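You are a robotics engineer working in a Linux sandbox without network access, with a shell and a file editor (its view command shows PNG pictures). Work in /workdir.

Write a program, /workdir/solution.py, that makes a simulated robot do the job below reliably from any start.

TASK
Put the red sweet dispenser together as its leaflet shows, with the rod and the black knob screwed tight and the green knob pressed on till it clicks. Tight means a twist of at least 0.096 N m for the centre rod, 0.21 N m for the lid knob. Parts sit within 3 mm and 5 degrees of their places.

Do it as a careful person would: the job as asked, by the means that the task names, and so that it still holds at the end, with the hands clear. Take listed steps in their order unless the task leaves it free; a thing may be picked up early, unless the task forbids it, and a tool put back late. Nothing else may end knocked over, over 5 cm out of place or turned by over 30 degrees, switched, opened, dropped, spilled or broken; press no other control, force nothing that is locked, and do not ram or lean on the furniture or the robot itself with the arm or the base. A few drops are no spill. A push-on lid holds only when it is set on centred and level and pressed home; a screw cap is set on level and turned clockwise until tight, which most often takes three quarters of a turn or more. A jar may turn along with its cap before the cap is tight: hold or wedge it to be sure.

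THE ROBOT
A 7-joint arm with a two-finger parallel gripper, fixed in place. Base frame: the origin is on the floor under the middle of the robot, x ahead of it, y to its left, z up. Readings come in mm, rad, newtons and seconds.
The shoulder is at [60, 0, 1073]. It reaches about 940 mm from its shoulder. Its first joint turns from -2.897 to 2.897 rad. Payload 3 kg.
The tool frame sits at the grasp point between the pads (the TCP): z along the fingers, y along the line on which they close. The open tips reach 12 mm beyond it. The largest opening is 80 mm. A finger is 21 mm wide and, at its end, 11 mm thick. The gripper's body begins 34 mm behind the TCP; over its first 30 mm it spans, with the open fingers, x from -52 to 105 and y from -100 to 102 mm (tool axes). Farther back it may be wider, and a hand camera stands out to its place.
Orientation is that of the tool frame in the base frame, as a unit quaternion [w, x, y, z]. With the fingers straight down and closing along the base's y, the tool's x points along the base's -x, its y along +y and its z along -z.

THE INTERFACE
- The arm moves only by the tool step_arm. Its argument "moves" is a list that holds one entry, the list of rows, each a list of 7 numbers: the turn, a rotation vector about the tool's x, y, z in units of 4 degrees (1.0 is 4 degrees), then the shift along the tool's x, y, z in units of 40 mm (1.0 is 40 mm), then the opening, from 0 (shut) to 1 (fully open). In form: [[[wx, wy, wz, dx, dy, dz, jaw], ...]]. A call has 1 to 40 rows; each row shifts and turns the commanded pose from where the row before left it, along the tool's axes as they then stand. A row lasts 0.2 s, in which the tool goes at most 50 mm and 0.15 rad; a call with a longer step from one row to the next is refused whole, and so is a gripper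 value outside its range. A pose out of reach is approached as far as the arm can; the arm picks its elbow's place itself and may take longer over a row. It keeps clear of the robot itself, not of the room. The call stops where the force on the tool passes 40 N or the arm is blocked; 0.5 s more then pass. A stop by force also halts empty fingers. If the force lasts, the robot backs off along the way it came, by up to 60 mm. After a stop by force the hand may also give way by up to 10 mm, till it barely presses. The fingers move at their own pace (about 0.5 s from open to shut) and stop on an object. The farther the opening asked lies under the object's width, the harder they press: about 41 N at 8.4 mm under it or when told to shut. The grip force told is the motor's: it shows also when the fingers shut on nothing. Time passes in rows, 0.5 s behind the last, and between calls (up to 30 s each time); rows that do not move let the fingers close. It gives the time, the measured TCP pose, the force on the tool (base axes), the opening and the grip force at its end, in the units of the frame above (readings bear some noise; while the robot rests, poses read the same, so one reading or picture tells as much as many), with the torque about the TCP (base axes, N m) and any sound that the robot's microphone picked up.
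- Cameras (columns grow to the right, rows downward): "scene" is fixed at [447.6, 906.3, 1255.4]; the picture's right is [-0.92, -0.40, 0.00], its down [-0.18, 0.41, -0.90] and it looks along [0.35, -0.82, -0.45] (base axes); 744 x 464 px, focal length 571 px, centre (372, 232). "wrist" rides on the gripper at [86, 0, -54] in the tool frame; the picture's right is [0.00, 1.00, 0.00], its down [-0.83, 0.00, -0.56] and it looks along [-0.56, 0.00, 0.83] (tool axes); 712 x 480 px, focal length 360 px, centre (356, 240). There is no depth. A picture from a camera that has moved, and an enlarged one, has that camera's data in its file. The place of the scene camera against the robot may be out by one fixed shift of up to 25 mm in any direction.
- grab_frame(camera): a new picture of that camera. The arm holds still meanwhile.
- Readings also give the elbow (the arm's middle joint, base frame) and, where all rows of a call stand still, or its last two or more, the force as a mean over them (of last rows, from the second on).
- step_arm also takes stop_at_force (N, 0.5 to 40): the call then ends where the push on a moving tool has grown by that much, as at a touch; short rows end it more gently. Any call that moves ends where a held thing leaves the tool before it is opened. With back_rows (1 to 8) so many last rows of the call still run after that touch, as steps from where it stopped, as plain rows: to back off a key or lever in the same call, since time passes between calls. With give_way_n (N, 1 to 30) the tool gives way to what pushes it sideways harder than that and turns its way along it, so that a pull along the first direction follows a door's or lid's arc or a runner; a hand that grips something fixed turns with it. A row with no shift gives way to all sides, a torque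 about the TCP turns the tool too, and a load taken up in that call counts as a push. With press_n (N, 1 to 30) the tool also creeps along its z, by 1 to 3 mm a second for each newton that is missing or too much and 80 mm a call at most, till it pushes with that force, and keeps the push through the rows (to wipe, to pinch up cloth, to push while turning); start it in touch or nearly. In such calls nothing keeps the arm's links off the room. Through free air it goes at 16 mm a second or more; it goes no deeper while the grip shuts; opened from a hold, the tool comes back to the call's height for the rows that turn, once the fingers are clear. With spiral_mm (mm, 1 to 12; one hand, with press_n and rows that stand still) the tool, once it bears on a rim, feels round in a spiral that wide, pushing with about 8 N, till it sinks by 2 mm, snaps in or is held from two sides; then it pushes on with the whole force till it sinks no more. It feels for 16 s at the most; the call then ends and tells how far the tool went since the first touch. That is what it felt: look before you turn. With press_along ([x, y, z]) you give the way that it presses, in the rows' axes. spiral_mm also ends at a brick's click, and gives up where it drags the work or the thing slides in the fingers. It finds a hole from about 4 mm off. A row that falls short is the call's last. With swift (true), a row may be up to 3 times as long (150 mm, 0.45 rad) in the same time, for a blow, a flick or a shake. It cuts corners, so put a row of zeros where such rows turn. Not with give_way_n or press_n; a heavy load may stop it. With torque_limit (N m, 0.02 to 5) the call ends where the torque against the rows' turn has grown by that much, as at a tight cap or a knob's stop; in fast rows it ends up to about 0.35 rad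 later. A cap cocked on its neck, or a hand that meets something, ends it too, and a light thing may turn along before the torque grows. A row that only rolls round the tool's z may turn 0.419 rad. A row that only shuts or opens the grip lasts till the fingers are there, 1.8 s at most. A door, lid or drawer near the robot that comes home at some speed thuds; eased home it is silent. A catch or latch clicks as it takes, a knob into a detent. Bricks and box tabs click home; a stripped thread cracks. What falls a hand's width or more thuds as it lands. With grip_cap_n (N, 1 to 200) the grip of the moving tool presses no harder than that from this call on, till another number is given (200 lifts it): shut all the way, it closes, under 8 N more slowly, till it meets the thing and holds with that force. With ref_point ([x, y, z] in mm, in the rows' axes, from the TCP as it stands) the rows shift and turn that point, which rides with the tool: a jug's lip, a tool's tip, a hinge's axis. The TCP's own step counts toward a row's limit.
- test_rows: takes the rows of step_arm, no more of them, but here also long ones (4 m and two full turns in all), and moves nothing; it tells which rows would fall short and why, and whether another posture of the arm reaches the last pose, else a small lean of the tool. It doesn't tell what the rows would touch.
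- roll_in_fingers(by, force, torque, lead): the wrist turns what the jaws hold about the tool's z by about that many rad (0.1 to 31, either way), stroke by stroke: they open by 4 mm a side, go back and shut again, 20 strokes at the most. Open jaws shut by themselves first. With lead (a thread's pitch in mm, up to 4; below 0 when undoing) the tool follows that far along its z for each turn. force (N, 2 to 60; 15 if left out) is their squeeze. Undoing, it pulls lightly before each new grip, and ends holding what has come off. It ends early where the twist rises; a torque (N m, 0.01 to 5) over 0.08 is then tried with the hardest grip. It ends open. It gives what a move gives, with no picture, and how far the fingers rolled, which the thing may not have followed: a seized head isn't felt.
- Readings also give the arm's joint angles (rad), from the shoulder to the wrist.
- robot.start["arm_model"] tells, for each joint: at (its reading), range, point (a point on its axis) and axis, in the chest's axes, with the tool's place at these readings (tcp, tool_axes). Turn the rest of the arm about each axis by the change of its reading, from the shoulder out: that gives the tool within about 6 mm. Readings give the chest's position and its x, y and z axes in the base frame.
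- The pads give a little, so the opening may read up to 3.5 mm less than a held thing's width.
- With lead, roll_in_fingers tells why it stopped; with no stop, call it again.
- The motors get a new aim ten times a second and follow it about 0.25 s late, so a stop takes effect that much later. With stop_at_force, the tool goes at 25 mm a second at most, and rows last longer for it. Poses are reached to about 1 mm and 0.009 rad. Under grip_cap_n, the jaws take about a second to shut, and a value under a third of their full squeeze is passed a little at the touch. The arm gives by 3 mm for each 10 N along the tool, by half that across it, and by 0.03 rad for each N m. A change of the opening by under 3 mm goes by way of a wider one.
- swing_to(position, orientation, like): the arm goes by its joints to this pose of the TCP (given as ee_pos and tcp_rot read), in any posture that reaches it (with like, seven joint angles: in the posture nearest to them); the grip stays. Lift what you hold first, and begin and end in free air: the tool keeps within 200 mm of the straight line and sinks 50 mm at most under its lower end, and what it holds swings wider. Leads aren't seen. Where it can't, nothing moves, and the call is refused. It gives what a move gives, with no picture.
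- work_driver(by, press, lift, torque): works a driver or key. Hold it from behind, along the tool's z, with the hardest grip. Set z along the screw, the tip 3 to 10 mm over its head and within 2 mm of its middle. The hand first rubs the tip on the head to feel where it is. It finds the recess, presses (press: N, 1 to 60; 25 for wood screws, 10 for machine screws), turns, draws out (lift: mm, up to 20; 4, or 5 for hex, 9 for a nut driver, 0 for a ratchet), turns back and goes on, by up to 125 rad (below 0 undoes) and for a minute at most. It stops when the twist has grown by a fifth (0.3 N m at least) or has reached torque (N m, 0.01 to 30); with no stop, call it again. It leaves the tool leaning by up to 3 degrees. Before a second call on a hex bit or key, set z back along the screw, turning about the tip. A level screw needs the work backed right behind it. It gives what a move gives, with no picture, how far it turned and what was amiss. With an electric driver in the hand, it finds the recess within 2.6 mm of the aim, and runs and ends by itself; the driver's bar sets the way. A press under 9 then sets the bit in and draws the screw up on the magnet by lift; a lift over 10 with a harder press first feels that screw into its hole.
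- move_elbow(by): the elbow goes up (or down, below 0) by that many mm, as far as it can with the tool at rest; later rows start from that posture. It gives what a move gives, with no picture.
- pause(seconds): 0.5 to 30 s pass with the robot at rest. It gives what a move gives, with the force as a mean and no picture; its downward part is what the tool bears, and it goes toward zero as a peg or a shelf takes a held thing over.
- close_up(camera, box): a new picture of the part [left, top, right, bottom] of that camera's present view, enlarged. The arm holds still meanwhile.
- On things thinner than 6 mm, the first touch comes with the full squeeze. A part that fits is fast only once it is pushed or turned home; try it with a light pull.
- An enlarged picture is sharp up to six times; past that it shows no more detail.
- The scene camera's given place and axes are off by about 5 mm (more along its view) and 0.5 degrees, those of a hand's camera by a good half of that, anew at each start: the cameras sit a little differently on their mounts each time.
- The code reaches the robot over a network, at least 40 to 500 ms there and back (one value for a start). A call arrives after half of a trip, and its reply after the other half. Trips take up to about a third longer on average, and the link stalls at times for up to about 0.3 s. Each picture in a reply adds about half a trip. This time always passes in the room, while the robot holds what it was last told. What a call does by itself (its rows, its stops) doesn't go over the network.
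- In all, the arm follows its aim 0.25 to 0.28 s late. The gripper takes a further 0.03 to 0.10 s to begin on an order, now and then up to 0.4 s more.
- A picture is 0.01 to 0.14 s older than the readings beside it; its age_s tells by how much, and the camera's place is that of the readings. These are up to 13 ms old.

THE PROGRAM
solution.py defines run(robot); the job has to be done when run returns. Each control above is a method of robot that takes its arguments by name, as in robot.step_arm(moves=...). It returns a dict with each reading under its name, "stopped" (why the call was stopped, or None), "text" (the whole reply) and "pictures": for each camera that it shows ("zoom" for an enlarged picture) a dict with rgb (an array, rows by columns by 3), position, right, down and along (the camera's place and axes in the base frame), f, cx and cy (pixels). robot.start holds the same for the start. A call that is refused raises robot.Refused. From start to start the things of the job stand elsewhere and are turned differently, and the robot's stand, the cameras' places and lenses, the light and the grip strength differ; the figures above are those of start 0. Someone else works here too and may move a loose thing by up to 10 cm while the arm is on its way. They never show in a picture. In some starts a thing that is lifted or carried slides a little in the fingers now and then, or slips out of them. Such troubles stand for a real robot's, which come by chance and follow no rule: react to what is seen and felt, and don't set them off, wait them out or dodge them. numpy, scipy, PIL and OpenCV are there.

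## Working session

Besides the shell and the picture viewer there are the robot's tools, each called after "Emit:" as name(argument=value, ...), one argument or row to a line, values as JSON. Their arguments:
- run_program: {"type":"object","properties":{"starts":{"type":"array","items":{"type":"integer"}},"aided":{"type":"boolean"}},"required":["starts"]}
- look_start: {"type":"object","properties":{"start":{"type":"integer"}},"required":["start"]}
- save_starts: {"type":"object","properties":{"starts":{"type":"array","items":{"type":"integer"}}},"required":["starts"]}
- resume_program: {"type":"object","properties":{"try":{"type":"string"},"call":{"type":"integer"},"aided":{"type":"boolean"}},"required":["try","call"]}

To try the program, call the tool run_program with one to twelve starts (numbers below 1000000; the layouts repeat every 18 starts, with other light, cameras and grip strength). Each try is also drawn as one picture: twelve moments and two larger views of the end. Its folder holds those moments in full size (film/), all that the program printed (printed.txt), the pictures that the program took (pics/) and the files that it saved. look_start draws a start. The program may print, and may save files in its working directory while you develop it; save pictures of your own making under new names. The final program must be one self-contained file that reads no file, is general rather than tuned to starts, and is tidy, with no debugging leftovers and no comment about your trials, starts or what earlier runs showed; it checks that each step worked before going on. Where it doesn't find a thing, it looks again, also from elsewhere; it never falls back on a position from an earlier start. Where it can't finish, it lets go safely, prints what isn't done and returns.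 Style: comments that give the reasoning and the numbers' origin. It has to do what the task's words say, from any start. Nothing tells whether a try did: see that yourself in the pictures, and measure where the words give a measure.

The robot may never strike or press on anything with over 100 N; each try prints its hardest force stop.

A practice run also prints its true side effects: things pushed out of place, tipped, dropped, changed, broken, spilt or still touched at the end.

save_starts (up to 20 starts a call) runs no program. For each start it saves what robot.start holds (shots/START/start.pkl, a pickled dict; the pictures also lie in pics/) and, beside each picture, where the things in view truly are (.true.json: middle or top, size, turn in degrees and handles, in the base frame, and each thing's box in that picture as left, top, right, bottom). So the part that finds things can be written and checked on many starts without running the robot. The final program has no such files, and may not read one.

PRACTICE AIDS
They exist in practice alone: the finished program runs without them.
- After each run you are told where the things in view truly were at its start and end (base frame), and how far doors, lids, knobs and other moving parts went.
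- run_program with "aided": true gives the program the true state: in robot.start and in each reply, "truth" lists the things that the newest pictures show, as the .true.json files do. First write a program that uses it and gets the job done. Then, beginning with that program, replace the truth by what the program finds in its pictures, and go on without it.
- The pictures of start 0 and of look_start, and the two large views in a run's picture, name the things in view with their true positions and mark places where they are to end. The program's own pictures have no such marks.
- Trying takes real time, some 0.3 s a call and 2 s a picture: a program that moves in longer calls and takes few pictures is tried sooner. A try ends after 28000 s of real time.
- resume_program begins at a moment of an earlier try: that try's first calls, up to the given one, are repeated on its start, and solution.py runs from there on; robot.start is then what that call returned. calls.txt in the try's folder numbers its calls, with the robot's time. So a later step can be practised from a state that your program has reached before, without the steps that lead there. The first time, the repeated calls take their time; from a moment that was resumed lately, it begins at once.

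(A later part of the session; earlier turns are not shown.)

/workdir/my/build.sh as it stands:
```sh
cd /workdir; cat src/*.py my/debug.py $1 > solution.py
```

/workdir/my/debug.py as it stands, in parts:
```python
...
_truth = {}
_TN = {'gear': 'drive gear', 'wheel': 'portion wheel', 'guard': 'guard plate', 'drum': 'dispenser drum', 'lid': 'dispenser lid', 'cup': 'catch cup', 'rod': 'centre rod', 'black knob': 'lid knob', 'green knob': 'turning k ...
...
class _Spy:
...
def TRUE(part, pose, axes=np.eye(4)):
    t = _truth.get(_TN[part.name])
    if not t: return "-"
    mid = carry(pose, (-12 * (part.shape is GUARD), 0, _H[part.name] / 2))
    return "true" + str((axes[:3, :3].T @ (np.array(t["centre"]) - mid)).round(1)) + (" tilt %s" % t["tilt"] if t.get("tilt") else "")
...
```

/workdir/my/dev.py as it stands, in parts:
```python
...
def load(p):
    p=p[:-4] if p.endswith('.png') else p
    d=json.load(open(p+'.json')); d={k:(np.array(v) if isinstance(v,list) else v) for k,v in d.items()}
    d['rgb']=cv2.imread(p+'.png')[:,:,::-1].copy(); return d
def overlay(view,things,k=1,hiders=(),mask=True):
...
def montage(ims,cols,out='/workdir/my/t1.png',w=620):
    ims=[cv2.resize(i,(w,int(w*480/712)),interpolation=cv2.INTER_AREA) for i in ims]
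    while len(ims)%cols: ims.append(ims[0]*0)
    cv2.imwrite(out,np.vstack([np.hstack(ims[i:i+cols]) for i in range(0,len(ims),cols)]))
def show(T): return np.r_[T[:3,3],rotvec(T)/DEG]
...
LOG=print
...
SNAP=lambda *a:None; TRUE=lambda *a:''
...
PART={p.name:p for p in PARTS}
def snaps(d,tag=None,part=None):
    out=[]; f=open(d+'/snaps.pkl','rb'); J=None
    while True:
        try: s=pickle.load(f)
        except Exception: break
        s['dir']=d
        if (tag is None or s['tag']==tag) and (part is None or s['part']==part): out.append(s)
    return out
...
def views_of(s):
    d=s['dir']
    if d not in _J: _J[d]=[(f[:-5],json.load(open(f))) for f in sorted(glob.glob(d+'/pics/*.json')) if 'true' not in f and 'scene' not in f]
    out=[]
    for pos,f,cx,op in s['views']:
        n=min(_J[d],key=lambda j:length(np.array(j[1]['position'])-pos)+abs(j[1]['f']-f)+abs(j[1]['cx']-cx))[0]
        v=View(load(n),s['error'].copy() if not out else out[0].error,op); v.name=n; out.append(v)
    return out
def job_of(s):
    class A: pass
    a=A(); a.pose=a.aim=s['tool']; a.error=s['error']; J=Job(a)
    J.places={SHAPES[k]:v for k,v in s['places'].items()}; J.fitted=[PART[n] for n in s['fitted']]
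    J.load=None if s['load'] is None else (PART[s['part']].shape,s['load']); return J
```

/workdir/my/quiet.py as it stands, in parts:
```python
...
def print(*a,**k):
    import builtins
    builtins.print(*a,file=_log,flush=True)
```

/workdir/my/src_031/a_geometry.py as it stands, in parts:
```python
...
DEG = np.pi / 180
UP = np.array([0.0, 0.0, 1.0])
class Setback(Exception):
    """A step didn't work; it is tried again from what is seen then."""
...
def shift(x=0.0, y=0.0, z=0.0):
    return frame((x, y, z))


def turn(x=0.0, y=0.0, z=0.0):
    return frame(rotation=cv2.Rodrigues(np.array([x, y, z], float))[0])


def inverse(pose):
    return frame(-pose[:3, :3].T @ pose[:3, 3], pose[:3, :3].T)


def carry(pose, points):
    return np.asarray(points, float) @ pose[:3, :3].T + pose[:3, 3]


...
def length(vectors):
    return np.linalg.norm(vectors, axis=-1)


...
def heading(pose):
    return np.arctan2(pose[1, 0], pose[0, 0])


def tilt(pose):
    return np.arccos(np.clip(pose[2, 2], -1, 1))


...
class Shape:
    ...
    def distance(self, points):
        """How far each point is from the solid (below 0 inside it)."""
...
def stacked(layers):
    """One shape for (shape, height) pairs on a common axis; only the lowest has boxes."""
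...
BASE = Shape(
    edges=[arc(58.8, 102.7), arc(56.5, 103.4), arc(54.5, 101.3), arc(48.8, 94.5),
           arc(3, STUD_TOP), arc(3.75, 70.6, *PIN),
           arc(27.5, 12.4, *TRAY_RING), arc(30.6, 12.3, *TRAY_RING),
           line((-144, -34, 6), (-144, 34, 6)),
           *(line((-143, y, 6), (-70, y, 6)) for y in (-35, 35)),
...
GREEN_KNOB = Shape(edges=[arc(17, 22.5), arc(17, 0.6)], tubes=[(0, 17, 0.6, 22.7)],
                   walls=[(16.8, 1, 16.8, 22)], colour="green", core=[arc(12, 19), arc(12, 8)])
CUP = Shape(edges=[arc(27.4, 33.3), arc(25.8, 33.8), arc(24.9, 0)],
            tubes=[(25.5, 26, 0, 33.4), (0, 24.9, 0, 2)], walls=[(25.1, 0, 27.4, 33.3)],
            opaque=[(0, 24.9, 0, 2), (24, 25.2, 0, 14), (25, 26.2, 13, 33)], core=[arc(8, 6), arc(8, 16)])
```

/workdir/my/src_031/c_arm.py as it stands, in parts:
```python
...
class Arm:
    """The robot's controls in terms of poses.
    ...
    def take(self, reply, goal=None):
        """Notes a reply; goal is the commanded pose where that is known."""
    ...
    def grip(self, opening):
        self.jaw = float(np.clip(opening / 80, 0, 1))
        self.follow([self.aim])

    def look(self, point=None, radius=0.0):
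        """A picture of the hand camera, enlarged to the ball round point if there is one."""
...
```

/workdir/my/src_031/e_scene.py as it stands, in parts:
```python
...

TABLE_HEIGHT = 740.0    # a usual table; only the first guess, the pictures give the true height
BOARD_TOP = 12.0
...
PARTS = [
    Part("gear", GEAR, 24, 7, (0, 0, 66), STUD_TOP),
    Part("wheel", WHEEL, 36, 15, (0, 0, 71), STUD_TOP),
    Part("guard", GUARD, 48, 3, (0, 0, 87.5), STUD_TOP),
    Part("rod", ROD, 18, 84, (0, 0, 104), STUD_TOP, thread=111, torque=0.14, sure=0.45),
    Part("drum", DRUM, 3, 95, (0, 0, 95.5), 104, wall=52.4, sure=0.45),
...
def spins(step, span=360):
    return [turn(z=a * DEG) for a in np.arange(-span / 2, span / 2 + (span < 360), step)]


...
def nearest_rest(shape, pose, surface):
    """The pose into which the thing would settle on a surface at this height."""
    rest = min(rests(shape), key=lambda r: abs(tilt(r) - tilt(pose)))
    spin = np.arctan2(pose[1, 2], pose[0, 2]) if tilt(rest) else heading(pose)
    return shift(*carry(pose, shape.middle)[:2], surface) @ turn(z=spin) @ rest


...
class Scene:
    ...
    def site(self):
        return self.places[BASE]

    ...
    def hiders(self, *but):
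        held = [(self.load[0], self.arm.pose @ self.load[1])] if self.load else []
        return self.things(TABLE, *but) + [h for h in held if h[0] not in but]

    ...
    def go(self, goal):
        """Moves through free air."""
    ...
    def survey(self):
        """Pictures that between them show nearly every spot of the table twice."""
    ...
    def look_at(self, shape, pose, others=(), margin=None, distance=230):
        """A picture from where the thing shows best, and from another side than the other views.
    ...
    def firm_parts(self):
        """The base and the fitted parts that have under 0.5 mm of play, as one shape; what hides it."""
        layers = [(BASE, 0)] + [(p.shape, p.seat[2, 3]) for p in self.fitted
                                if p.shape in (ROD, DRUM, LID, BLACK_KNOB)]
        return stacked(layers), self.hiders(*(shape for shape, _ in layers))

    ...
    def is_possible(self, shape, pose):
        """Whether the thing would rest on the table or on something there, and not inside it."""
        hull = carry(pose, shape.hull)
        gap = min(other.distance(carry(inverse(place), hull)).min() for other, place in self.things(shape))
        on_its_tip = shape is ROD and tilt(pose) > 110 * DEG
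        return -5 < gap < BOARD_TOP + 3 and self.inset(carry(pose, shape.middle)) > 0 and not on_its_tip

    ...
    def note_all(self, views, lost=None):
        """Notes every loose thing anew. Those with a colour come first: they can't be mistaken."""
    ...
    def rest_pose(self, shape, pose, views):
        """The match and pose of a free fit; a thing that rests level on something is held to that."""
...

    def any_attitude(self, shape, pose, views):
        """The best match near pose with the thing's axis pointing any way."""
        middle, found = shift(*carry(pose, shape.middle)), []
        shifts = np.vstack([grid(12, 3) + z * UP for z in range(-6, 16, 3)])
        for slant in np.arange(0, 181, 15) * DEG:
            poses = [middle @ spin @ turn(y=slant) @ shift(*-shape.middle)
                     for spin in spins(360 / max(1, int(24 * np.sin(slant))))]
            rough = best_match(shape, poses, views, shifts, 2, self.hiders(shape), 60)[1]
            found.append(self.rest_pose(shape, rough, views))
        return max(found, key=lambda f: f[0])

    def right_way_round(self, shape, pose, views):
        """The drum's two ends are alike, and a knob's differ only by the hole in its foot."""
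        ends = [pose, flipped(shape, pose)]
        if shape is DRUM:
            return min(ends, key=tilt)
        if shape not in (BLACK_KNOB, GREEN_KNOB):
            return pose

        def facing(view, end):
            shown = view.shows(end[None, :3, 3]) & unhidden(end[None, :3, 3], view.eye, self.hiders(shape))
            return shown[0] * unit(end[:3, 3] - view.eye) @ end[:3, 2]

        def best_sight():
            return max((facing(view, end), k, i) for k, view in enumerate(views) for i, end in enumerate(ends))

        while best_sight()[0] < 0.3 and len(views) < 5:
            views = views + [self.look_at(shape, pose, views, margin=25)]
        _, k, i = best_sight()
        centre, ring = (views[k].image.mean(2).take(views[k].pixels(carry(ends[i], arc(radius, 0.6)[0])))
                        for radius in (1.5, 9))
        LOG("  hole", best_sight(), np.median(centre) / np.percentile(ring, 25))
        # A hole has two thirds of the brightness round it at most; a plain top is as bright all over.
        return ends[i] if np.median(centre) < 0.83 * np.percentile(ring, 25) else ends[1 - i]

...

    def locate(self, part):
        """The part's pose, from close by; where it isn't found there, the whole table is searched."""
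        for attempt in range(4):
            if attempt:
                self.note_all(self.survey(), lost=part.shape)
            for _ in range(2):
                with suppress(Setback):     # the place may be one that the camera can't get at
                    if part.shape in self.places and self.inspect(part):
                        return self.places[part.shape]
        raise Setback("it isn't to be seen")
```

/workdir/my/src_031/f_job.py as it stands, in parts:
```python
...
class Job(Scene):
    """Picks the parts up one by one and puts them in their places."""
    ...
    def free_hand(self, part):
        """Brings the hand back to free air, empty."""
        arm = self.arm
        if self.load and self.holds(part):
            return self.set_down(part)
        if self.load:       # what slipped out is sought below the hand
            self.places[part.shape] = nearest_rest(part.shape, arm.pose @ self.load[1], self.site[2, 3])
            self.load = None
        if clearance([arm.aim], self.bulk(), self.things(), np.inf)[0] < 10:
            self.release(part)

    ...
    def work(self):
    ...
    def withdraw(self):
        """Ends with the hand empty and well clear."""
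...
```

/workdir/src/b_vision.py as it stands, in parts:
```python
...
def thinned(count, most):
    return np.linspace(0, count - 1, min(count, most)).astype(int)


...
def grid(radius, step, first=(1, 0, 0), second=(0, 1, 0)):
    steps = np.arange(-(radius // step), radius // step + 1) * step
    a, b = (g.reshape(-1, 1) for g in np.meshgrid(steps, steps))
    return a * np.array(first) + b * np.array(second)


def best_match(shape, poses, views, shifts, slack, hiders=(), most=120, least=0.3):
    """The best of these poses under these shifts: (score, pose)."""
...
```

```bash
cd /workdir; export OMP_NUM_THREADS=1 OPENBLAS_NUM_THREADS=1
python3 - <<'E'
p='src/f_job.py'; s=open(p).read()
a="""        if self.load:       # what slipped out is sought below the hand
            self.places[part.shape] = nearest_rest(part.shape, arm.pose @ self.load[1], self.site[2, 3])
            self.load = None
"""
b="""        if self.load:       # what slipped out is sought below the hand: in its seat, or on the table
            pose, seat = arm.pose @ self.load[1], self.site @ part.seat
            if length((pose - seat)[:2, 3]) > 15:
                seat = nearest_rest(part.shape, pose, self.site[2, 3])
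            self.places[part.shape], self.load = seat, None
"""
assert a in s; open(p,'w').write(s.replace(a,b))

p='src/e_scene.py'; s=open(p).read()
a=s[s.index("    def any_attitude("):s.index("    def right_way_round(")]
b='''    def any_attitude(self, shape, pose, views, places=None):
        """The best (match, pose) with the thing's axis pointing any way.

        It is sought near pose, or at the shifts that `places` gives for each attitude.
        """
        middle, found = shift(*carry(pose, shape.middle)), []
        own = turn(z=heading(pose)) @ shift(*-shape.middle)
        near = np.vstack([grid(12, 3) + z * UP for z in range(-6, 16, 3)])
        for slant in np.arange(0, 181, 15) * DEG:
            poses = [middle @ spin @ turn(y=slant) @ inverse(spin) @ own
                     for spin in spins(360 / max(1, int(24 * np.sin(slant))))]
            if places:
                poses = [max((best_match(shape, [p], views, places(p), 3, most=60, least=1) for p in poses),
                             key=lambda f: f[0])[1]]
            rough = best_match(shape, poses, views, near, 2, self.hiders(shape), 60)[1]
            found.append(self.rest_pose(shape, rough, views))
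        return max(found, key=lambda f: f[0])

    def search_dispenser(self, shape):
        """Notes where on the dispenser the thing fits best, should it have fallen onto that."""
        views, step = [], 2
        for _ in range(3):
            views.append(self.look_at(self.firm_parts()[0], self.site, views, distance=260))
        body = stacked([(BASE, 0)] + [(p.shape, p.seat[2, 3]) for p in self.fitted if not p.seat[:2, 3].any()])
        ground = grid(240, step)
        relief = np.max([z * (body.distance(ground + z * UP) < 0.5) for z in range(0, 250, step)], 0)
        relief, spots = relief.reshape(2 * 240 // step + 1, -1), grid(150, 4)
        spots = spots[body.distance(spots) < 0]

        def perches(pose):
            """Shifts that rest the thing's outline on the dispenser."""
            hull = carry(inverse(self.site) @ pose, shape.hull[length(shape.hull[:, :2]) > 0.8 * shape.hull[:, 0].max()])
            x, y, z = np.moveaxis(hull[thinned(len(hull), 60)] + spots[:, None], -1, 0)
            rise = (relief[tuple(np.rint((v + 240) / step).astype(int) for v in (y, x))] - z).max(1)
            return (spots + rise[:, None] * UP) @ self.site[:3, :3].T

        score, pose = self.any_attitude(shape, self.site, views, perches)
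        SNAP(self, "perch", next(p for p in PARTS if p.shape is shape), views, pose)
        LOG("perch", round(score, 2), show(inverse(self.site) @ pose)[:3], round(tilt(pose) / DEG), TRUE(next(p for p in PARTS if p.shape is shape), pose))
        if score > 0.35:
            self.places[shape] = pose

'''
s=s.replace(a,b)
a=s[s.index("    def locate("):]
b='''    def locate(self, part):
        """The part's pose, from close by. Where it isn't there, the dispenser and the table are searched."""
        for attempt in range(6):
            if attempt in (1, 4):
                self.search_dispenser(part.shape)
            elif attempt:
                self.note_all(self.survey(), lost=part.shape)
            for _ in range(2):
                with suppress(Setback):     # the place may be one that the camera can't get at
                    if part.shape in self.places and self.inspect(part):
                        return self.places[part.shape]
        raise Setback("it isn't to be seen")
'''
s=s.replace(a,b); open(p,'w').write(s)
E
cat > my/x_over.py <<'E'


def _practice(robot):
    """Lets parts fall onto the dispenser, and lets the program go on."""
    J = Job(Arm(robot)); arm = J.arm
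    rng = np.random.default_rng(int(abs(robot.start["ee_pos"][0] * 10) + abs(robot.start["pictures"]["scene"]["position"][0] * 10)))
    plan = {p.name: (0.0 if rng.random() < 0.3 else rng.uniform(3, 25) if rng.random() < 0.6 else rng.uniform(25, 50)) for p in PARTS}
    for name in ("drum", "lid", "rod"):
        if rng.random() < 0.5: plan[name] = 0.0
    bring = J.bring
    def dropping(part):
        stroke = bring(part)
        if part.name in plan:
            r, a = plan.pop(part.name), rng.uniform(-1.2, 1.2) + np.pi * (1 if part.shape is CUP else 1.5 if part.shape is GREEN_KNOB else rng.uniform(0, 2))
            try: J.go(shift(*J.site[:3, :3] @ (r * np.cos(a), r * np.sin(a), rng.uniform(0, 12))) @ arm.aim)
            except Setback: pass
            foot = J.foot()
            arm.grip(min(80, part.width + 24)); arm.take(robot.pause(seconds=1)); arm.look()
            t = _truth.get(_TN[part.name], {})
            LOG("DROPPED", part.name, foot, "->", "centre" in t and carry(inverse(J.site), t["centre"]).round(), t.get("tilt", 0), arm.reply["time"])
            J.limit = arm.reply["time"] + 450
            raise Setback("practice drop")
        return stroke
    J.bring = dropping; J.limit = 1e9
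    inspect = J.inspect
    def limited(part):
        if arm.reply["time"] > J.limit: raise KeyError(part.name)
        return inspect(part)
    J.inspect = limited
    seated = J.is_seated
    def checked(part):
        ok = seated(part)
        if ok: J.limit = 1e9
        return ok
    J.is_seated = checked
    try:
        J.work(); print("done")
    except (Setback, KeyError) as e:
        print("FAILED", repr(e))
    J.withdraw()


def run(robot):
    _practice(_Spy(robot))
E
cat > my/t67.py <<'E'
exec(open('my/dev.py').read()); import time
d='runs/031_start72'
for name in ('gear','guard','lid','black knob'):
    s=snaps(d,'seated',name)[0]; J=job_of(s); V=views_of(s); J.look_at=lambda *a,**k:V[0]
    t=time.time(); LOG=lambda *a:a[0]!='  free' and print(*a); J.search_dispenser(PART[name].shape); print(name,time.time()-t)
E
timeout 500 python3 -u my/t67.py
```

```text
perch 0.46 [-74.36 -17.34 117.27] 106 
gear 15.29230260848999
perch 0.41 [-58.16  -7.2  146.7 ] 90 
guard 18.741540908813477
perch 0.33 [-76.75   8.6  260.74] 91 
lid 20.483455419540405
perch 0.75 [ 16.04 -74.62  77.96] 92 
black knob 17.208091497421265
```

```bash
cd /workdir; export OMP_NUM_THREADS=1 OPENBLAS_NUM_THREADS=1; cat > my/t67.py <<'E'
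exec(open('my/dev.py').read()); import time
d='runs/031_start72'; ims=[]
for name in ('gear','guard','lid'):
    s=snaps(d,'seated',name)[0]; J=job_of(s); V=views_of(s); J.look_at=lambda *a,**k:V[0]
    rp=J.rest_pose
    def spy(shape,pose,views):
        r=rp(shape,pose,views); print('   ',show(inverse(J.site)@pose)[:3].round(),round(tilt(pose)/DEG),'%.2f'%r[0],show(inverse(J.site)@r[1])[:3].round(),J.is_possible(shape,r[1])); return r
    J.rest_pose=spy
    t=time.time(); LOG=lambda *a:a[0]!='  free' and print(*a); J.search_dispenser(PART[name].shape); print(name,time.time()-t)
    ims.append(overlay(V[0],[(PART[name].shape,s['pose'])]))
montage(ims,3,w=500)
E
timeout 500 python3 -u my/t67.py
```

```text
    [-44. -15. 111.] 0 0.14 [-44. -15. 111.] True
    [-43. -11. 109.] 15 0.18 [-43. -11. 109.] True
    [-61.   1. 118.] 30 0.26 [-61.   1. 118.] True
    [-83. -11. 124.] 45 0.26 [-82. -11. 123.] True
    [-73.  -8. 110.] 60 0.29 [-73.  -8. 110.] True
    [-81. -19. 125.] 75 0.37 [-81. -20. 125.] True
    [-76. -14. 120.] 90 0.22 [-75. -14. 119.] True
    [-80. -19. 121.] 105 0.46 [-74. -17. 117.] True
    [-48. -12. 112.] 120 0.31 [-48. -12. 112.] True
    [-49. -16. 125.] 135 0.40 [-49. -16. 125.] True
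    [-61.   4. 119.] 150 0.33 [-60.   5. 120.] True
    [-62. -17. 102.] 165 0.06 [-63. -17. 104.] True
    [-50. -16. 107.] 180 0.17 [-51. -18. 108.] True
perch 0.46 [-74.36 -17.34 117.27] 106 
gear 14.085256099700928
    [-50. -12. 105.] 0 0.10 [-50. -12. 105.] True
    [-46.  -7. 125.] 15 0.16 [-47.  -6. 126.] True
    [-49.  -3. 138.] 30 0.20 [-49.  -3. 138.] True
    [-61.  -3. 130.] 45 0.14 [-61.  -3. 129.] True
    [-46.  -1. 135.] 60 0.22 [-46.  -1. 135.] True
    [-67. -18. 158.] 75 0.26 [-66. -17. 157.] True
    [-58.  -7. 147.] 90 0.41 [-58.  -7. 147.] True
    [-67. -17. 143.] 105 0.23 [-66. -17. 143.] True
    [-80.  -1. 144.] 120 0.26 [-78.  -0. 143.] True
    [-59.   5. 132.] 135 0.17 [-56.   5. 132.] True
    [-51. -28. 118.] 150 0.23 [-51. -29. 118.] True
    [-55. -33. 127.] 165 0.20 [-55. -35. 128.] True
    [-80.  -1. 110.] 180 0.10 [-81.   0. 108.] True
perch 0.41 [-58.16  -7.2  146.7 ] 90 
guard 15.184022188186646
    [-68.  21.  90.] 0 0.16 [-68.  21.  88.] True
    [-66.  27.  91.] 15 0.20 [-66.  27.  93.] True
    [-63. -21.  82.] 30 0.19 [-63. -21.  82.] True
    [-69. -22.  81.] 45 0.15 [-69. -22.  80.] True
    [-141.   -2.   82.] 60 0.19 [-141.   -2.   85.] True
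    [-56.  -3. 149.] 75 0.32 [-56.  -3. 148.] True
    [-76.   7. 261.] 90 0.33 [-77.   9. 261.] True
    [-113.    4.  202.] 105 0.24 [-113.    5.  203.] True
    [-136.   -6.   84.] 120 0.29 [-136.   -6.   84.] True
    [-61. -29. 134.] 135 0.25 [-61. -29. 132.] True
    [-69.  24. 108.] 150 0.23 [-71.  25. 106.] True
    [-63.  24. 111.] 165 0.18 [-63.  25. 111.] True
    [-62. -25. 107.] 180 0.12 [-62. -25. 107.] True
perch 0.33 [-76.75   8.6  260.74] 91 
lid 15.700307130813599
```

```bash
cd /workdir; export OMP_NUM_THREADS=1 OPENBLAS_NUM_THREADS=1; sed -i 's/spots = spots\[body.distance(spots) < 0\]/spots = spots[body.distance(spots + UP) < 0]/' src/e_scene.py; timeout 500 python3 -u my/t67.py | grep -E "^(perch|[a-z])"; sh my/build.sh my/x_over.py; python3 -c "import solution"; rm -f log.txt snaps.pkl
```

```text
perch 0.85 [-2.16 -0.41 67.88] 0 
gear 15.219233751296997
perch 0.96 [-0.34 -0.26 88.06] 0 
guard 17.063020706176758
perch 0.91 [  0.5    0.23 199.82] 0 
lid 19.689212560653687
```

Emit:
run_program(
  starts=[90,91,92,93,94,95,98,99,102,104,105,107],
  aided=true,
)

```text
start 90: the program ran to its end; ended at 1875 s after 664 calls; force stops 0; side effects: none; picture: runs/032_start90/film.png
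truly, at the start (base frame, mm): drive gear middle [660.0, -276.0, 750.0], turned -153.0 degrees; portion wheel middle [608.0, 404.0, 753.0], turned -157.0 degrees; guard plate middle [628.0, 247.0, 747.0], turned -129.0 degrees; dispenser drum middle [860.0, 402.0, 795.0], turned -66.0 degrees; dispenser lid middle [808.0, 253.0, 752.0], turned -90.0 degrees; catch cup middle [638.0, -147.0, 757.0], turned -160.0 degrees; centre rod middle [846.0, -200.0, 816.0], turned -83.0 degrees; lid knob middle [853.0, 14.0, 750.0], turned -159.0 degrees; turning knob middle [718.0, -184.0, 752.0], turned -17.0 degrees
truly, at the end (base frame, mm): portion wheel middle [733.0, 105.0, 824.0], turned 173.0 degrees; guard plate middle [721.0, 105.0, 835.0], turned -90.0 degrees; dispenser drum middle [733.0, 105.0, 891.0], turned -103.0 degrees; dispenser lid middle [733.0, 106.0, 952.0], turned 170.0 degrees; catch cup middle [623.0, 106.0, 765.0], turned -116.0 degrees; centre rod middle [733.0, 105.0, 908.0], turned 61.0 degrees; lid knob middle [733.0, 105.0, 974.0], turned -86.0 degrees; turning knob middle [733.0, 11.0, 812.0], turned -54.0 degrees; dispenser base middle [694.0, 81.0, 795.0], turned -90.0 degrees
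done

start 91: the program ran to its end; ended at 2142 s after 747 calls; force stops 1, the hardest at 40 N; side effects: none; picture: runs/032_start91/film.png
truly, at the start (base frame, mm): drive gear middle [592.0, -215.0, 750.0], turned 85.0 degrees; portion wheel middle [565.0, 394.0, 753.0], turned -167.0 degrees; guard plate middle [489.0, 240.0, 747.0], turned 118.0 degrees; dispenser drum middle [834.0, 360.0, 795.0], turned -113.0 degrees; dispenser lid middle [653.0, 223.0, 752.0], turned -124.0 degrees; catch cup middle [474.0, -155.0, 757.0], turned 50.0 degrees; centre rod middle [712.0, -238.0, 816.0], turned -77.0 degrees; lid knob middle [706.0, -330.0, 750.0], turned 166.0 degrees; turning knob middle [646.0, -322.0, 752.0], turned -113.0 degrees; dispenser base middle [594.0, 31.0, 795.0], turned -90.0 degrees
truly, at the end (base frame, mm): drive gear middle [634.0, 56.0, 816.0], turned 138.0 degrees; portion wheel middle [634.0, 55.0, 824.0], turned 162.0 degrees; guard plate middle [623.0, 56.0, 835.0], turned -91.0 degrees; dispenser drum middle [634.0, 55.0, 891.0], turned -161.0 degrees; dispenser lid middle [634.0, 55.0, 952.0], turned -64.0 degrees; catch cup middle [474.0, -155.0, 757.0], turned 50.0 degrees; centre rod middle [634.0, 56.0, 908.0], turned -142.0 degrees; lid knob middle [634.0, 56.0, 974.0], turned 175.0 degrees; turning knob middle [570.0, 305.0, 752.0], turned 114.0 degrees; dispenser base middle [594.0, 32.0, 795.0], turned -91.0 degrees
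FAILED KeyError('green knob')

start 92: the program ran to its end; ended at 616 s after 210 calls; force stops 0; side effects: none; picture: runs/032_start92/film.png
truly, at the start (base frame, mm): drive gear middle [483.0, 304.0, 750.0], turned -84.0 degrees; portion wheel middle [133.0, 743.0, 753.0], turned -146.0 degrees; guard plate middle [174.0, 586.0, 747.0], turned -124.0 degrees; dispenser drum middle [243.0, 834.0, 795.0], turned 122.0 degrees; dispenser lid middle [312.0, 690.0, 752.0], turned -37.0 degrees; catch cup middle [589.0, 243.0, 757.0], turned -117.0 degrees; centre rod middle [660.0, 298.0, 816.0], turned -46.0 degrees; lid knob middle [665.0, 400.0, 750.0], turned 4.0 degrees; turning knob middle [561.0, 489.0, 752.0], turned -146.0 degrees; dispenser base middle [363.0, 477.0, 795.0], turned -45.0 degrees
truly, at the end (base frame, mm): drive gear middle [328.0, 522.0, 841.0], turned -112.0 degrees; portion wheel middle [133.0, 743.0, 753.0], turned -146.0 degrees; guard plate middle [174.0, 586.0, 747.0], turned -124.0 degrees; dispenser drum middle [243.0, 834.0, 795.0], turned 122.0 degrees; dispenser lid middle [312.0, 690.0, 752.0], turned -37.0 degrees; catch cup middle [589.0, 243.0, 757.0], turned -117.0 degrees; centre rod middle [660.0, 298.0, 816.0], turned -46.0 degrees; lid knob middle [665.0, 400.0, 750.0], turned 4.0 degrees; turning knob middle [561.0, 489.0, 752.0], turned -146.0 degrees; dispenser base middle [338.0, 471.0, 795.0], turned -49.0 degrees
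FAILED Setback('gear: the fingers met something')

start 93: the program ran to its end; ended at 1843 s after 766 calls; force stops 0; side effects: none; picture: runs/032_start93/film.png
truly, at the start (base frame, mm): drive gear middle [314.0, -445.0, 750.0], turned 68.0 degrees; portion wheel middle [625.0, -34.0, 753.0], turned 7.0 degrees; guard plate middle [540.0, -131.0, 747.0], turned 138.0 degrees; dispenser drum middle [834.0, -241.0, 795.0], turned -126.0 degrees; dispenser lid middle [641.0, -220.0, 752.0], turned -46.0 degrees; catch cup middle [217.0, -506.0, 757.0], turned 70.0 degrees; centre rod middle [396.0, -644.0, 816.0], turned -134.0 degrees; lid knob middle [304.0, -575.0, 750.0], turned -160.0 degrees; turning knob middle [325.0, -703.0, 752.0], turned -88.0 degrees; dispenser base middle [477.0, -363.0, 795.0], turned -135.0 degrees; peg board middle [437.0, -602.0, 754.0], turned -134.0 degrees
truly, at the end (base frame, mm): drive gear middle [522.0, -373.0, 816.0], turned 63.0 degrees; portion wheel middle [521.0, -374.0, 824.0], turned -10.0 degrees; guard plate middle [513.0, -365.0, 835.0], turned -135.0 degrees; dispenser drum middle [522.0, -373.0, 891.0], turned -169.0 degrees; dispenser lid middle [521.0, -373.0, 952.0], turned -23.0 degrees; catch cup middle [445.0, -295.0, 765.0], turned 84.0 degrees; centre rod middle [522.0, -373.0, 908.0], turned -28.0 degrees; lid knob middle [522.0, -373.0, 974.0], turned 23.0 degrees; turning knob middle [456.0, -440.0, 812.0], turned -102.0 degrees; dispenser base middle [478.0, -363.0, 795.0], turned -135.0 degrees
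done

start 94: the program ran to its end; ended at 1754 s after 624 calls; force stops 0; side effects: none; picture: runs/032_start94/film.png
truly, at the start (base frame, mm): drive gear middle [626.0, 84.0, 750.0], turned 20.0 degrees; portion wheel middle [280.0, 399.0, 753.0], turned 20.0 degrees; guard plate middle [387.0, 285.0, 747.0], turned -132.0 degrees; dispenser drum middle [373.0, 528.0, 795.0], turned -85.0 degrees; dispenser lid middle [477.0, 399.0, 752.0], turned 137.0 degrees; catch cup middle [705.0, -64.0, 757.0], turned -91.0 degrees; centre rod middle [781.0, 114.0, 816.0], turned -48.0 degrees; lid knob middle [537.0, 47.0, 750.0], turned 122.0 degrees; turning knob middle [867.0, 31.0, 752.0], turned -17.0 degrees
truly, at the end (base frame, mm): portion wheel middle [515.0, 240.0, 824.0], turned -7.0 degrees; guard plate middle [506.0, 232.0, 835.0], turned -45.0 degrees; dispenser drum middle [515.0, 240.0, 891.0], turned -88.0 degrees; dispenser lid middle [465.0, 232.0, 954.0], turned 92.0 degrees; catch cup middle [705.0, -64.0, 757.0], turned -91.0 degrees; centre rod middle [514.0, 239.0, 908.0], turned 51.0 degrees; lid knob middle [537.0, 47.0, 750.0], turned 122.0 degrees; turning knob middle [867.0, 31.0, 752.0], turned -17.0 degrees; dispenser base middle [504.0, 195.0, 795.0], turned -45.0 degrees; dispenser leaflet middle [715.0, 411.0, 873.0], turned -45.0 degrees
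FAILED KeyError('lid')

start 95: the program ran to its end; ended at 2027 s after 827 calls; force stops 0; side effects: none; picture: runs/032_start95/film.png
truly, at the start (base frame, mm): drive gear middle [427.0, 327.0, 750.0], turned 57.0 degrees; portion wheel middle [34.0, 653.0, 753.0], turned 54.0 degrees; guard plate middle [142.0, 560.0, 747.0], turned -54.0 degrees; dispenser drum middle [139.0, 800.0, 795.0], turned 167.0 degrees; dispenser lid middle [256.0, 687.0, 752.0], turned -55.0 degrees; catch cup middle [545.0, 300.0, 757.0], turned -21.0 degrees; centre rod middle [585.0, 407.0, 816.0], turned -53.0 degrees; lid knob middle [515.0, 375.0, 750.0], turned -68.0 degrees; turning knob middle [544.0, 199.0, 752.0], turned -123.0 degrees; peg board middle [551.0, 454.0, 754.0], turned -53.0 degrees
truly, at the end (base frame, mm): portion wheel middle [338.0, 558.0, 824.0], turned 29.0 degrees; guard plate middle [330.0, 549.0, 835.0], turned -45.0 degrees; dispenser drum middle [338.0, 557.0, 891.0], turned 133.0 degrees; dispenser lid middle [338.0, 558.0, 952.0], turned -70.0 degrees; catch cup middle [546.0, 293.0, 757.0], turned -26.0 degrees; centre rod middle [338.0, 558.0, 908.0], turned 51.0 degrees; lid knob middle [338.0, 558.0, 974.0], turned -27.0 degrees; turning knob middle [234.0, 754.0, 752.0], turned 50.0 degrees; dispenser base middle [327.0, 513.0, 795.0], turned -45.0 degrees
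FAILED KeyError('green knob')

start 98: the program ran to its end; ended at 589 s after 175 calls; force stops 1, the hardest at 40 N; side effects: none; picture: runs/032_start98/film.png
truly, at the start (base frame, mm): drive gear middle [429.0, 242.0, 750.0], turned 55.0 degrees; portion wheel middle [114.0, 646.0, 753.0], turned 58.0 degrees; guard plate middle [198.0, 495.0, 747.0], turned 170.0 degrees; dispenser drum middle [260.0, 767.0, 795.0], turned -161.0 degrees; dispenser lid middle [306.0, 604.0, 752.0], turned -45.0 degrees; catch cup middle [489.0, 159.0, 757.0], turned -65.0 degrees; centre rod middle [593.0, 253.0, 816.0], turned -45.0 degrees; lid knob middle [620.0, 360.0, 750.0], turned 9.0 degrees; turning knob middle [701.0, 336.0, 752.0], turned 45.0 degrees; dispenser base middle [363.0, 407.0, 795.0], turned -45.0 degrees; peg board middle [552.0, 294.0, 754.0], turned -45.0 degrees; dispenser leaflet middle [578.0, 616.0, 873.0], turned -43.0 degrees
truly, at the end (base frame, mm): drive gear middle [360.0, 461.0, 841.0], turned 29.0 degrees; portion wheel middle [114.0, 646.0, 753.0], turned 58.0 degrees; guard plate middle [198.0, 495.0, 747.0], turned 170.0 degrees; dispenser drum middle [260.0, 767.0, 795.0], turned -161.0 degrees; dispenser lid middle [306.0, 604.0, 752.0], turned -45.0 degrees; catch cup middle [489.0, 159.0, 757.0], turned -65.0 degrees; centre rod middle [593.0, 253.0, 816.0], turned -45.0 degrees; lid knob middle [620.0, 360.0, 750.0], turned 9.0 degrees; turning knob middle [701.0, 336.0, 752.0], turned 45.0 degrees; dispenser base middle [367.0, 415.0, 795.0], turned -53.0 degrees; peg board middle [552.0, 294.0, 754.0], turned -45.0 degrees
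FAILED Setback('gear: the fingers met something')

start 99: the program ran to its end; ended at 546 s after 141 calls; force stops 0; side effects: none; picture: runs/032_start99/film.png
truly, at the start (base frame, mm): drive gear middle [535.0, -133.0, 750.0], turned 11.0 degrees; portion wheel middle [463.0, 399.0, 753.0], turned -38.0 degrees; guard plate middle [452.0, 246.0, 747.0], turned -82.0 degrees; dispenser drum middle [762.0, 428.0, 795.0], turned 81.0 degrees; dispenser lid middle [656.0, 283.0, 752.0], turned -93.0 degrees; catch cup middle [433.0, -96.0, 757.0], turned -123.0 degrees; centre rod middle [633.0, -213.0, 816.0], turned -90.0 degrees; lid knob middle [552.0, -231.0, 750.0], turned 24.0 degrees; turning knob middle [706.0, -166.0, 752.0], turned 64.0 degrees; dispenser base middle [544.0, 81.0, 795.0], turned -90.0 degrees
truly, at the end (base frame, mm): drive gear middle [599.0, 135.0, 835.0], turned -94.0 degrees; portion wheel middle [463.0, 399.0, 753.0], turned -38.0 degrees; guard plate middle [452.0, 246.0, 747.0], turned -82.0 degrees; dispenser drum middle [762.0, 428.0, 795.0], turned 81.0 degrees; dispenser lid middle [656.0, 283.0, 752.0], turned -93.0 degrees; catch cup middle [433.0, -96.0, 757.0], turned -123.0 degrees; centre rod middle [633.0, -213.0, 816.0], turned -90.0 degrees; lid knob middle [552.0, -231.0, 750.0], turned 24.0 degrees; turning knob middle [706.0, -166.0, 752.0], turned 64.0 degrees; dispenser base middle [544.0, 81.0, 795.0], turned -90.0 degrees; peg board middle [633.0, -155.0, 754.0], turned -90.0 degrees
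FAILED Setback('gear: no grip suits it')

start 102: the program ran to its end; ended at 784 s after 273 calls; force stops 0; side effects: none; picture: runs/032_start102/film.png
truly, at the start (base frame, mm): drive gear middle [488.0, 376.0, 750.0], turned 55.0 degrees; portion wheel middle [46.0, 669.0, 753.0], turned 125.0 degrees; guard plate middle [160.0, 568.0, 747.0], turned -163.0 degrees; dispenser drum middle [187.0, 822.0, 795.0], turned -56.0 degrees; dispenser lid middle [282.0, 719.0, 752.0], turned -44.0 degrees; catch cup middle [543.0, 282.0, 757.0], turned 149.0 degrees; centre rod middle [635.0, 384.0, 816.0], turned -41.0 degrees; lid knob middle [470.0, 202.0, 750.0], turned -96.0 degrees; turning knob middle [240.0, 377.0, 752.0], turned -117.0 degrees; dispenser base middle [327.0, 513.0, 795.0], turned -45.0 degrees
truly, at the end (base frame, mm): drive gear middle [338.0, 557.0, 816.0], turned 51.0 degrees; portion wheel middle [338.0, 557.0, 824.0], turned 99.0 degrees; guard plate middle [330.0, 548.0, 835.0], turned -45.0 degrees; dispenser drum middle [187.0, 822.0, 795.0], turned -56.0 degrees; dispenser lid middle [276.0, 728.0, 752.0], turned -53.0 degrees; catch cup middle [543.0, 282.0, 757.0], turned 149.0 degrees; centre rod middle [298.0, 696.0, 759.0], turned -95.0 degrees; lid knob middle [470.0, 202.0, 750.0], turned -96.0 degrees; turning knob middle [240.0, 377.0, 752.0], turned -117.0 degrees; dispenser base middle [328.0, 513.0, 795.0], turned -45.0 degrees
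FAILED Setback('rod: no grip suits it')

start 104: the program ran to its end; ended at 1636 s after 650 calls; force stops 0; side effects: none; picture: runs/032_start104/film.png
truly, at the start (base frame, mm): drive gear middle [600.0, -141.0, 750.0], turned 33.0 degrees; portion wheel middle [571.0, 358.0, 753.0], turned -177.0 degrees; guard plate middle [609.0, 202.0, 747.0], turned 60.0 degrees; dispenser drum middle [808.0, 353.0, 795.0], turned 101.0 degrees; dispenser lid middle [763.0, 200.0, 752.0], turned -86.0 degrees; catch cup middle [649.0, -246.0, 757.0], turned -103.0 degrees; centre rod middle [743.0, -288.0, 816.0], turned -85.0 degrees; lid knob middle [793.0, 77.0, 750.0], turned 47.0 degrees; turning knob middle [824.0, -230.0, 752.0], turned 71.0 degrees; dispenser base middle [644.0, 31.0, 795.0], turned -90.0 degrees; peg board middle [738.0, -230.0, 754.0], turned -85.0 degrees
truly, at the end (base frame, mm): portion wheel middle [684.0, 55.0, 824.0], turned 124.0 degrees; guard plate middle [673.0, 55.0, 835.0], turned -89.0 degrees; dispenser drum middle [683.0, 55.0, 891.0], turned -11.0 degrees; dispenser lid middle [684.0, 55.0, 952.0], turned -112.0 degrees; catch cup middle [573.0, 54.0, 765.0], turned -87.0 degrees; centre rod middle [683.0, 55.0, 908.0], turned 18.0 degrees; lid knob middle [683.0, 55.0, 974.0], turned 17.0 degrees; turning knob middle [683.0, -39.0, 812.0], turned 180.0 degrees; dispenser base middle [644.0, 31.0, 795.0], turned -90.0 degrees
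done

start 105: the program ran to its end; ended at 1873 s after 768 calls; force stops 0; side effects: none; picture: runs/032_start105/film.png
truly, at the start (base frame, mm): drive gear middle [405.0, 225.0, 750.0], turned 107.0 degrees; portion wheel middle [-15.0, 694.0, 753.0], turned -39.0 degrees; guard plate middle [118.0, 607.0, 747.0], turned 112.0 degrees; dispenser drum middle [88.0, 808.0, 795.0], turned 154.0 degrees; dispenser lid middle [206.0, 715.0, 752.0], turned -51.0 degrees; catch cup middle [290.0, 303.0, 757.0], turned 57.0 degrees; centre rod middle [533.0, 369.0, 816.0], turned -59.0 degrees; lid knob middle [555.0, 336.0, 756.0], turned -45.0 degrees; turning knob middle [465.0, 495.0, 764.0], turned 148.0 degrees; dispenser base middle [257.0, 513.0, 795.0], turned -45.0 degrees; peg board middle [503.0, 419.0, 754.0], turned -59.0 degrees
truly, at the end (base frame, mm): drive gear middle [267.0, 558.0, 816.0], turned 131.0 degrees; portion wheel middle [268.0, 558.0, 824.0], turned -47.0 degrees; guard plate middle [260.0, 550.0, 835.0], turned -45.0 degrees; dispenser drum middle [268.0, 557.0, 891.0], turned 120.0 degrees; dispenser lid middle [268.0, 557.0, 952.0], turned -155.0 degrees; catch cup middle [190.0, 479.0, 765.0], turned 132.0 degrees; centre rod middle [267.0, 557.0, 908.0], turned 45.0 degrees; lid knob middle [267.0, 557.0, 974.0], turned -29.0 degrees; turning knob middle [334.0, 491.0, 812.0], turned 101.0 degrees; dispenser base middle [257.0, 513.0, 795.0], turned -45.0 degrees; peg board middle [503.0, 419.0, 754.0], turned -59.0 degrees
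done

start 107: the program ran to its end; ended at 1638 s after 616 calls; force stops 0; side effects: none; picture: runs/032_start107/film.png
truly, at the start (base frame, mm): drive gear middle [213.0, -408.0, 750.0], turned 102.0 degrees; portion wheel middle [713.0, 46.0, 753.0], turned 48.0 degrees; guard plate middle [624.0, -27.0, 747.0], turned -63.0 degrees; dispenser drum middle [807.0, -95.0, 795.0], turned 63.0 degrees; dispenser lid middle [715.0, -215.0, 752.0], turned -135.0 degrees; catch cup middle [417.0, -512.0, 757.0], turned 67.0 degrees; centre rod middle [284.0, -513.0, 816.0], turned -125.0 degrees; lid knob middle [396.0, -181.0, 750.0], turned -26.0 degrees; turning knob middle [345.0, -582.0, 752.0], turned 56.0 degrees; peg board middle [317.0, -466.0, 754.0], turned -125.0 degrees
truly, at the end (base frame, mm): drive gear middle [557.0, -267.0, 816.0], turned 148.0 degrees; portion wheel middle [557.0, -267.0, 824.0], turned 66.0 degrees; guard plate middle [549.0, -259.0, 835.0], turned -135.0 degrees; dispenser drum middle [558.0, -267.0, 891.0], turned 36.0 degrees; dispenser lid middle [558.0, -267.0, 952.0], turned -150.0 degrees; catch cup middle [417.0, -512.0, 757.0], turned 67.0 degrees; centre rod middle [557.0, -267.0, 908.0], turned -68.0 degrees; lid knob middle [694.0, -322.0, 750.0], turned -164.0 degrees; turning knob middle [345.0, -582.0, 752.0], turned 56.0 degrees; dispenser base middle [513.0, -256.0, 795.0], turned -135.0 degrees; peg board middle [317.0, -466.0, 754.0], turned -125.0 degrees
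FAILED Setback('black knob: no grip suits it')
```

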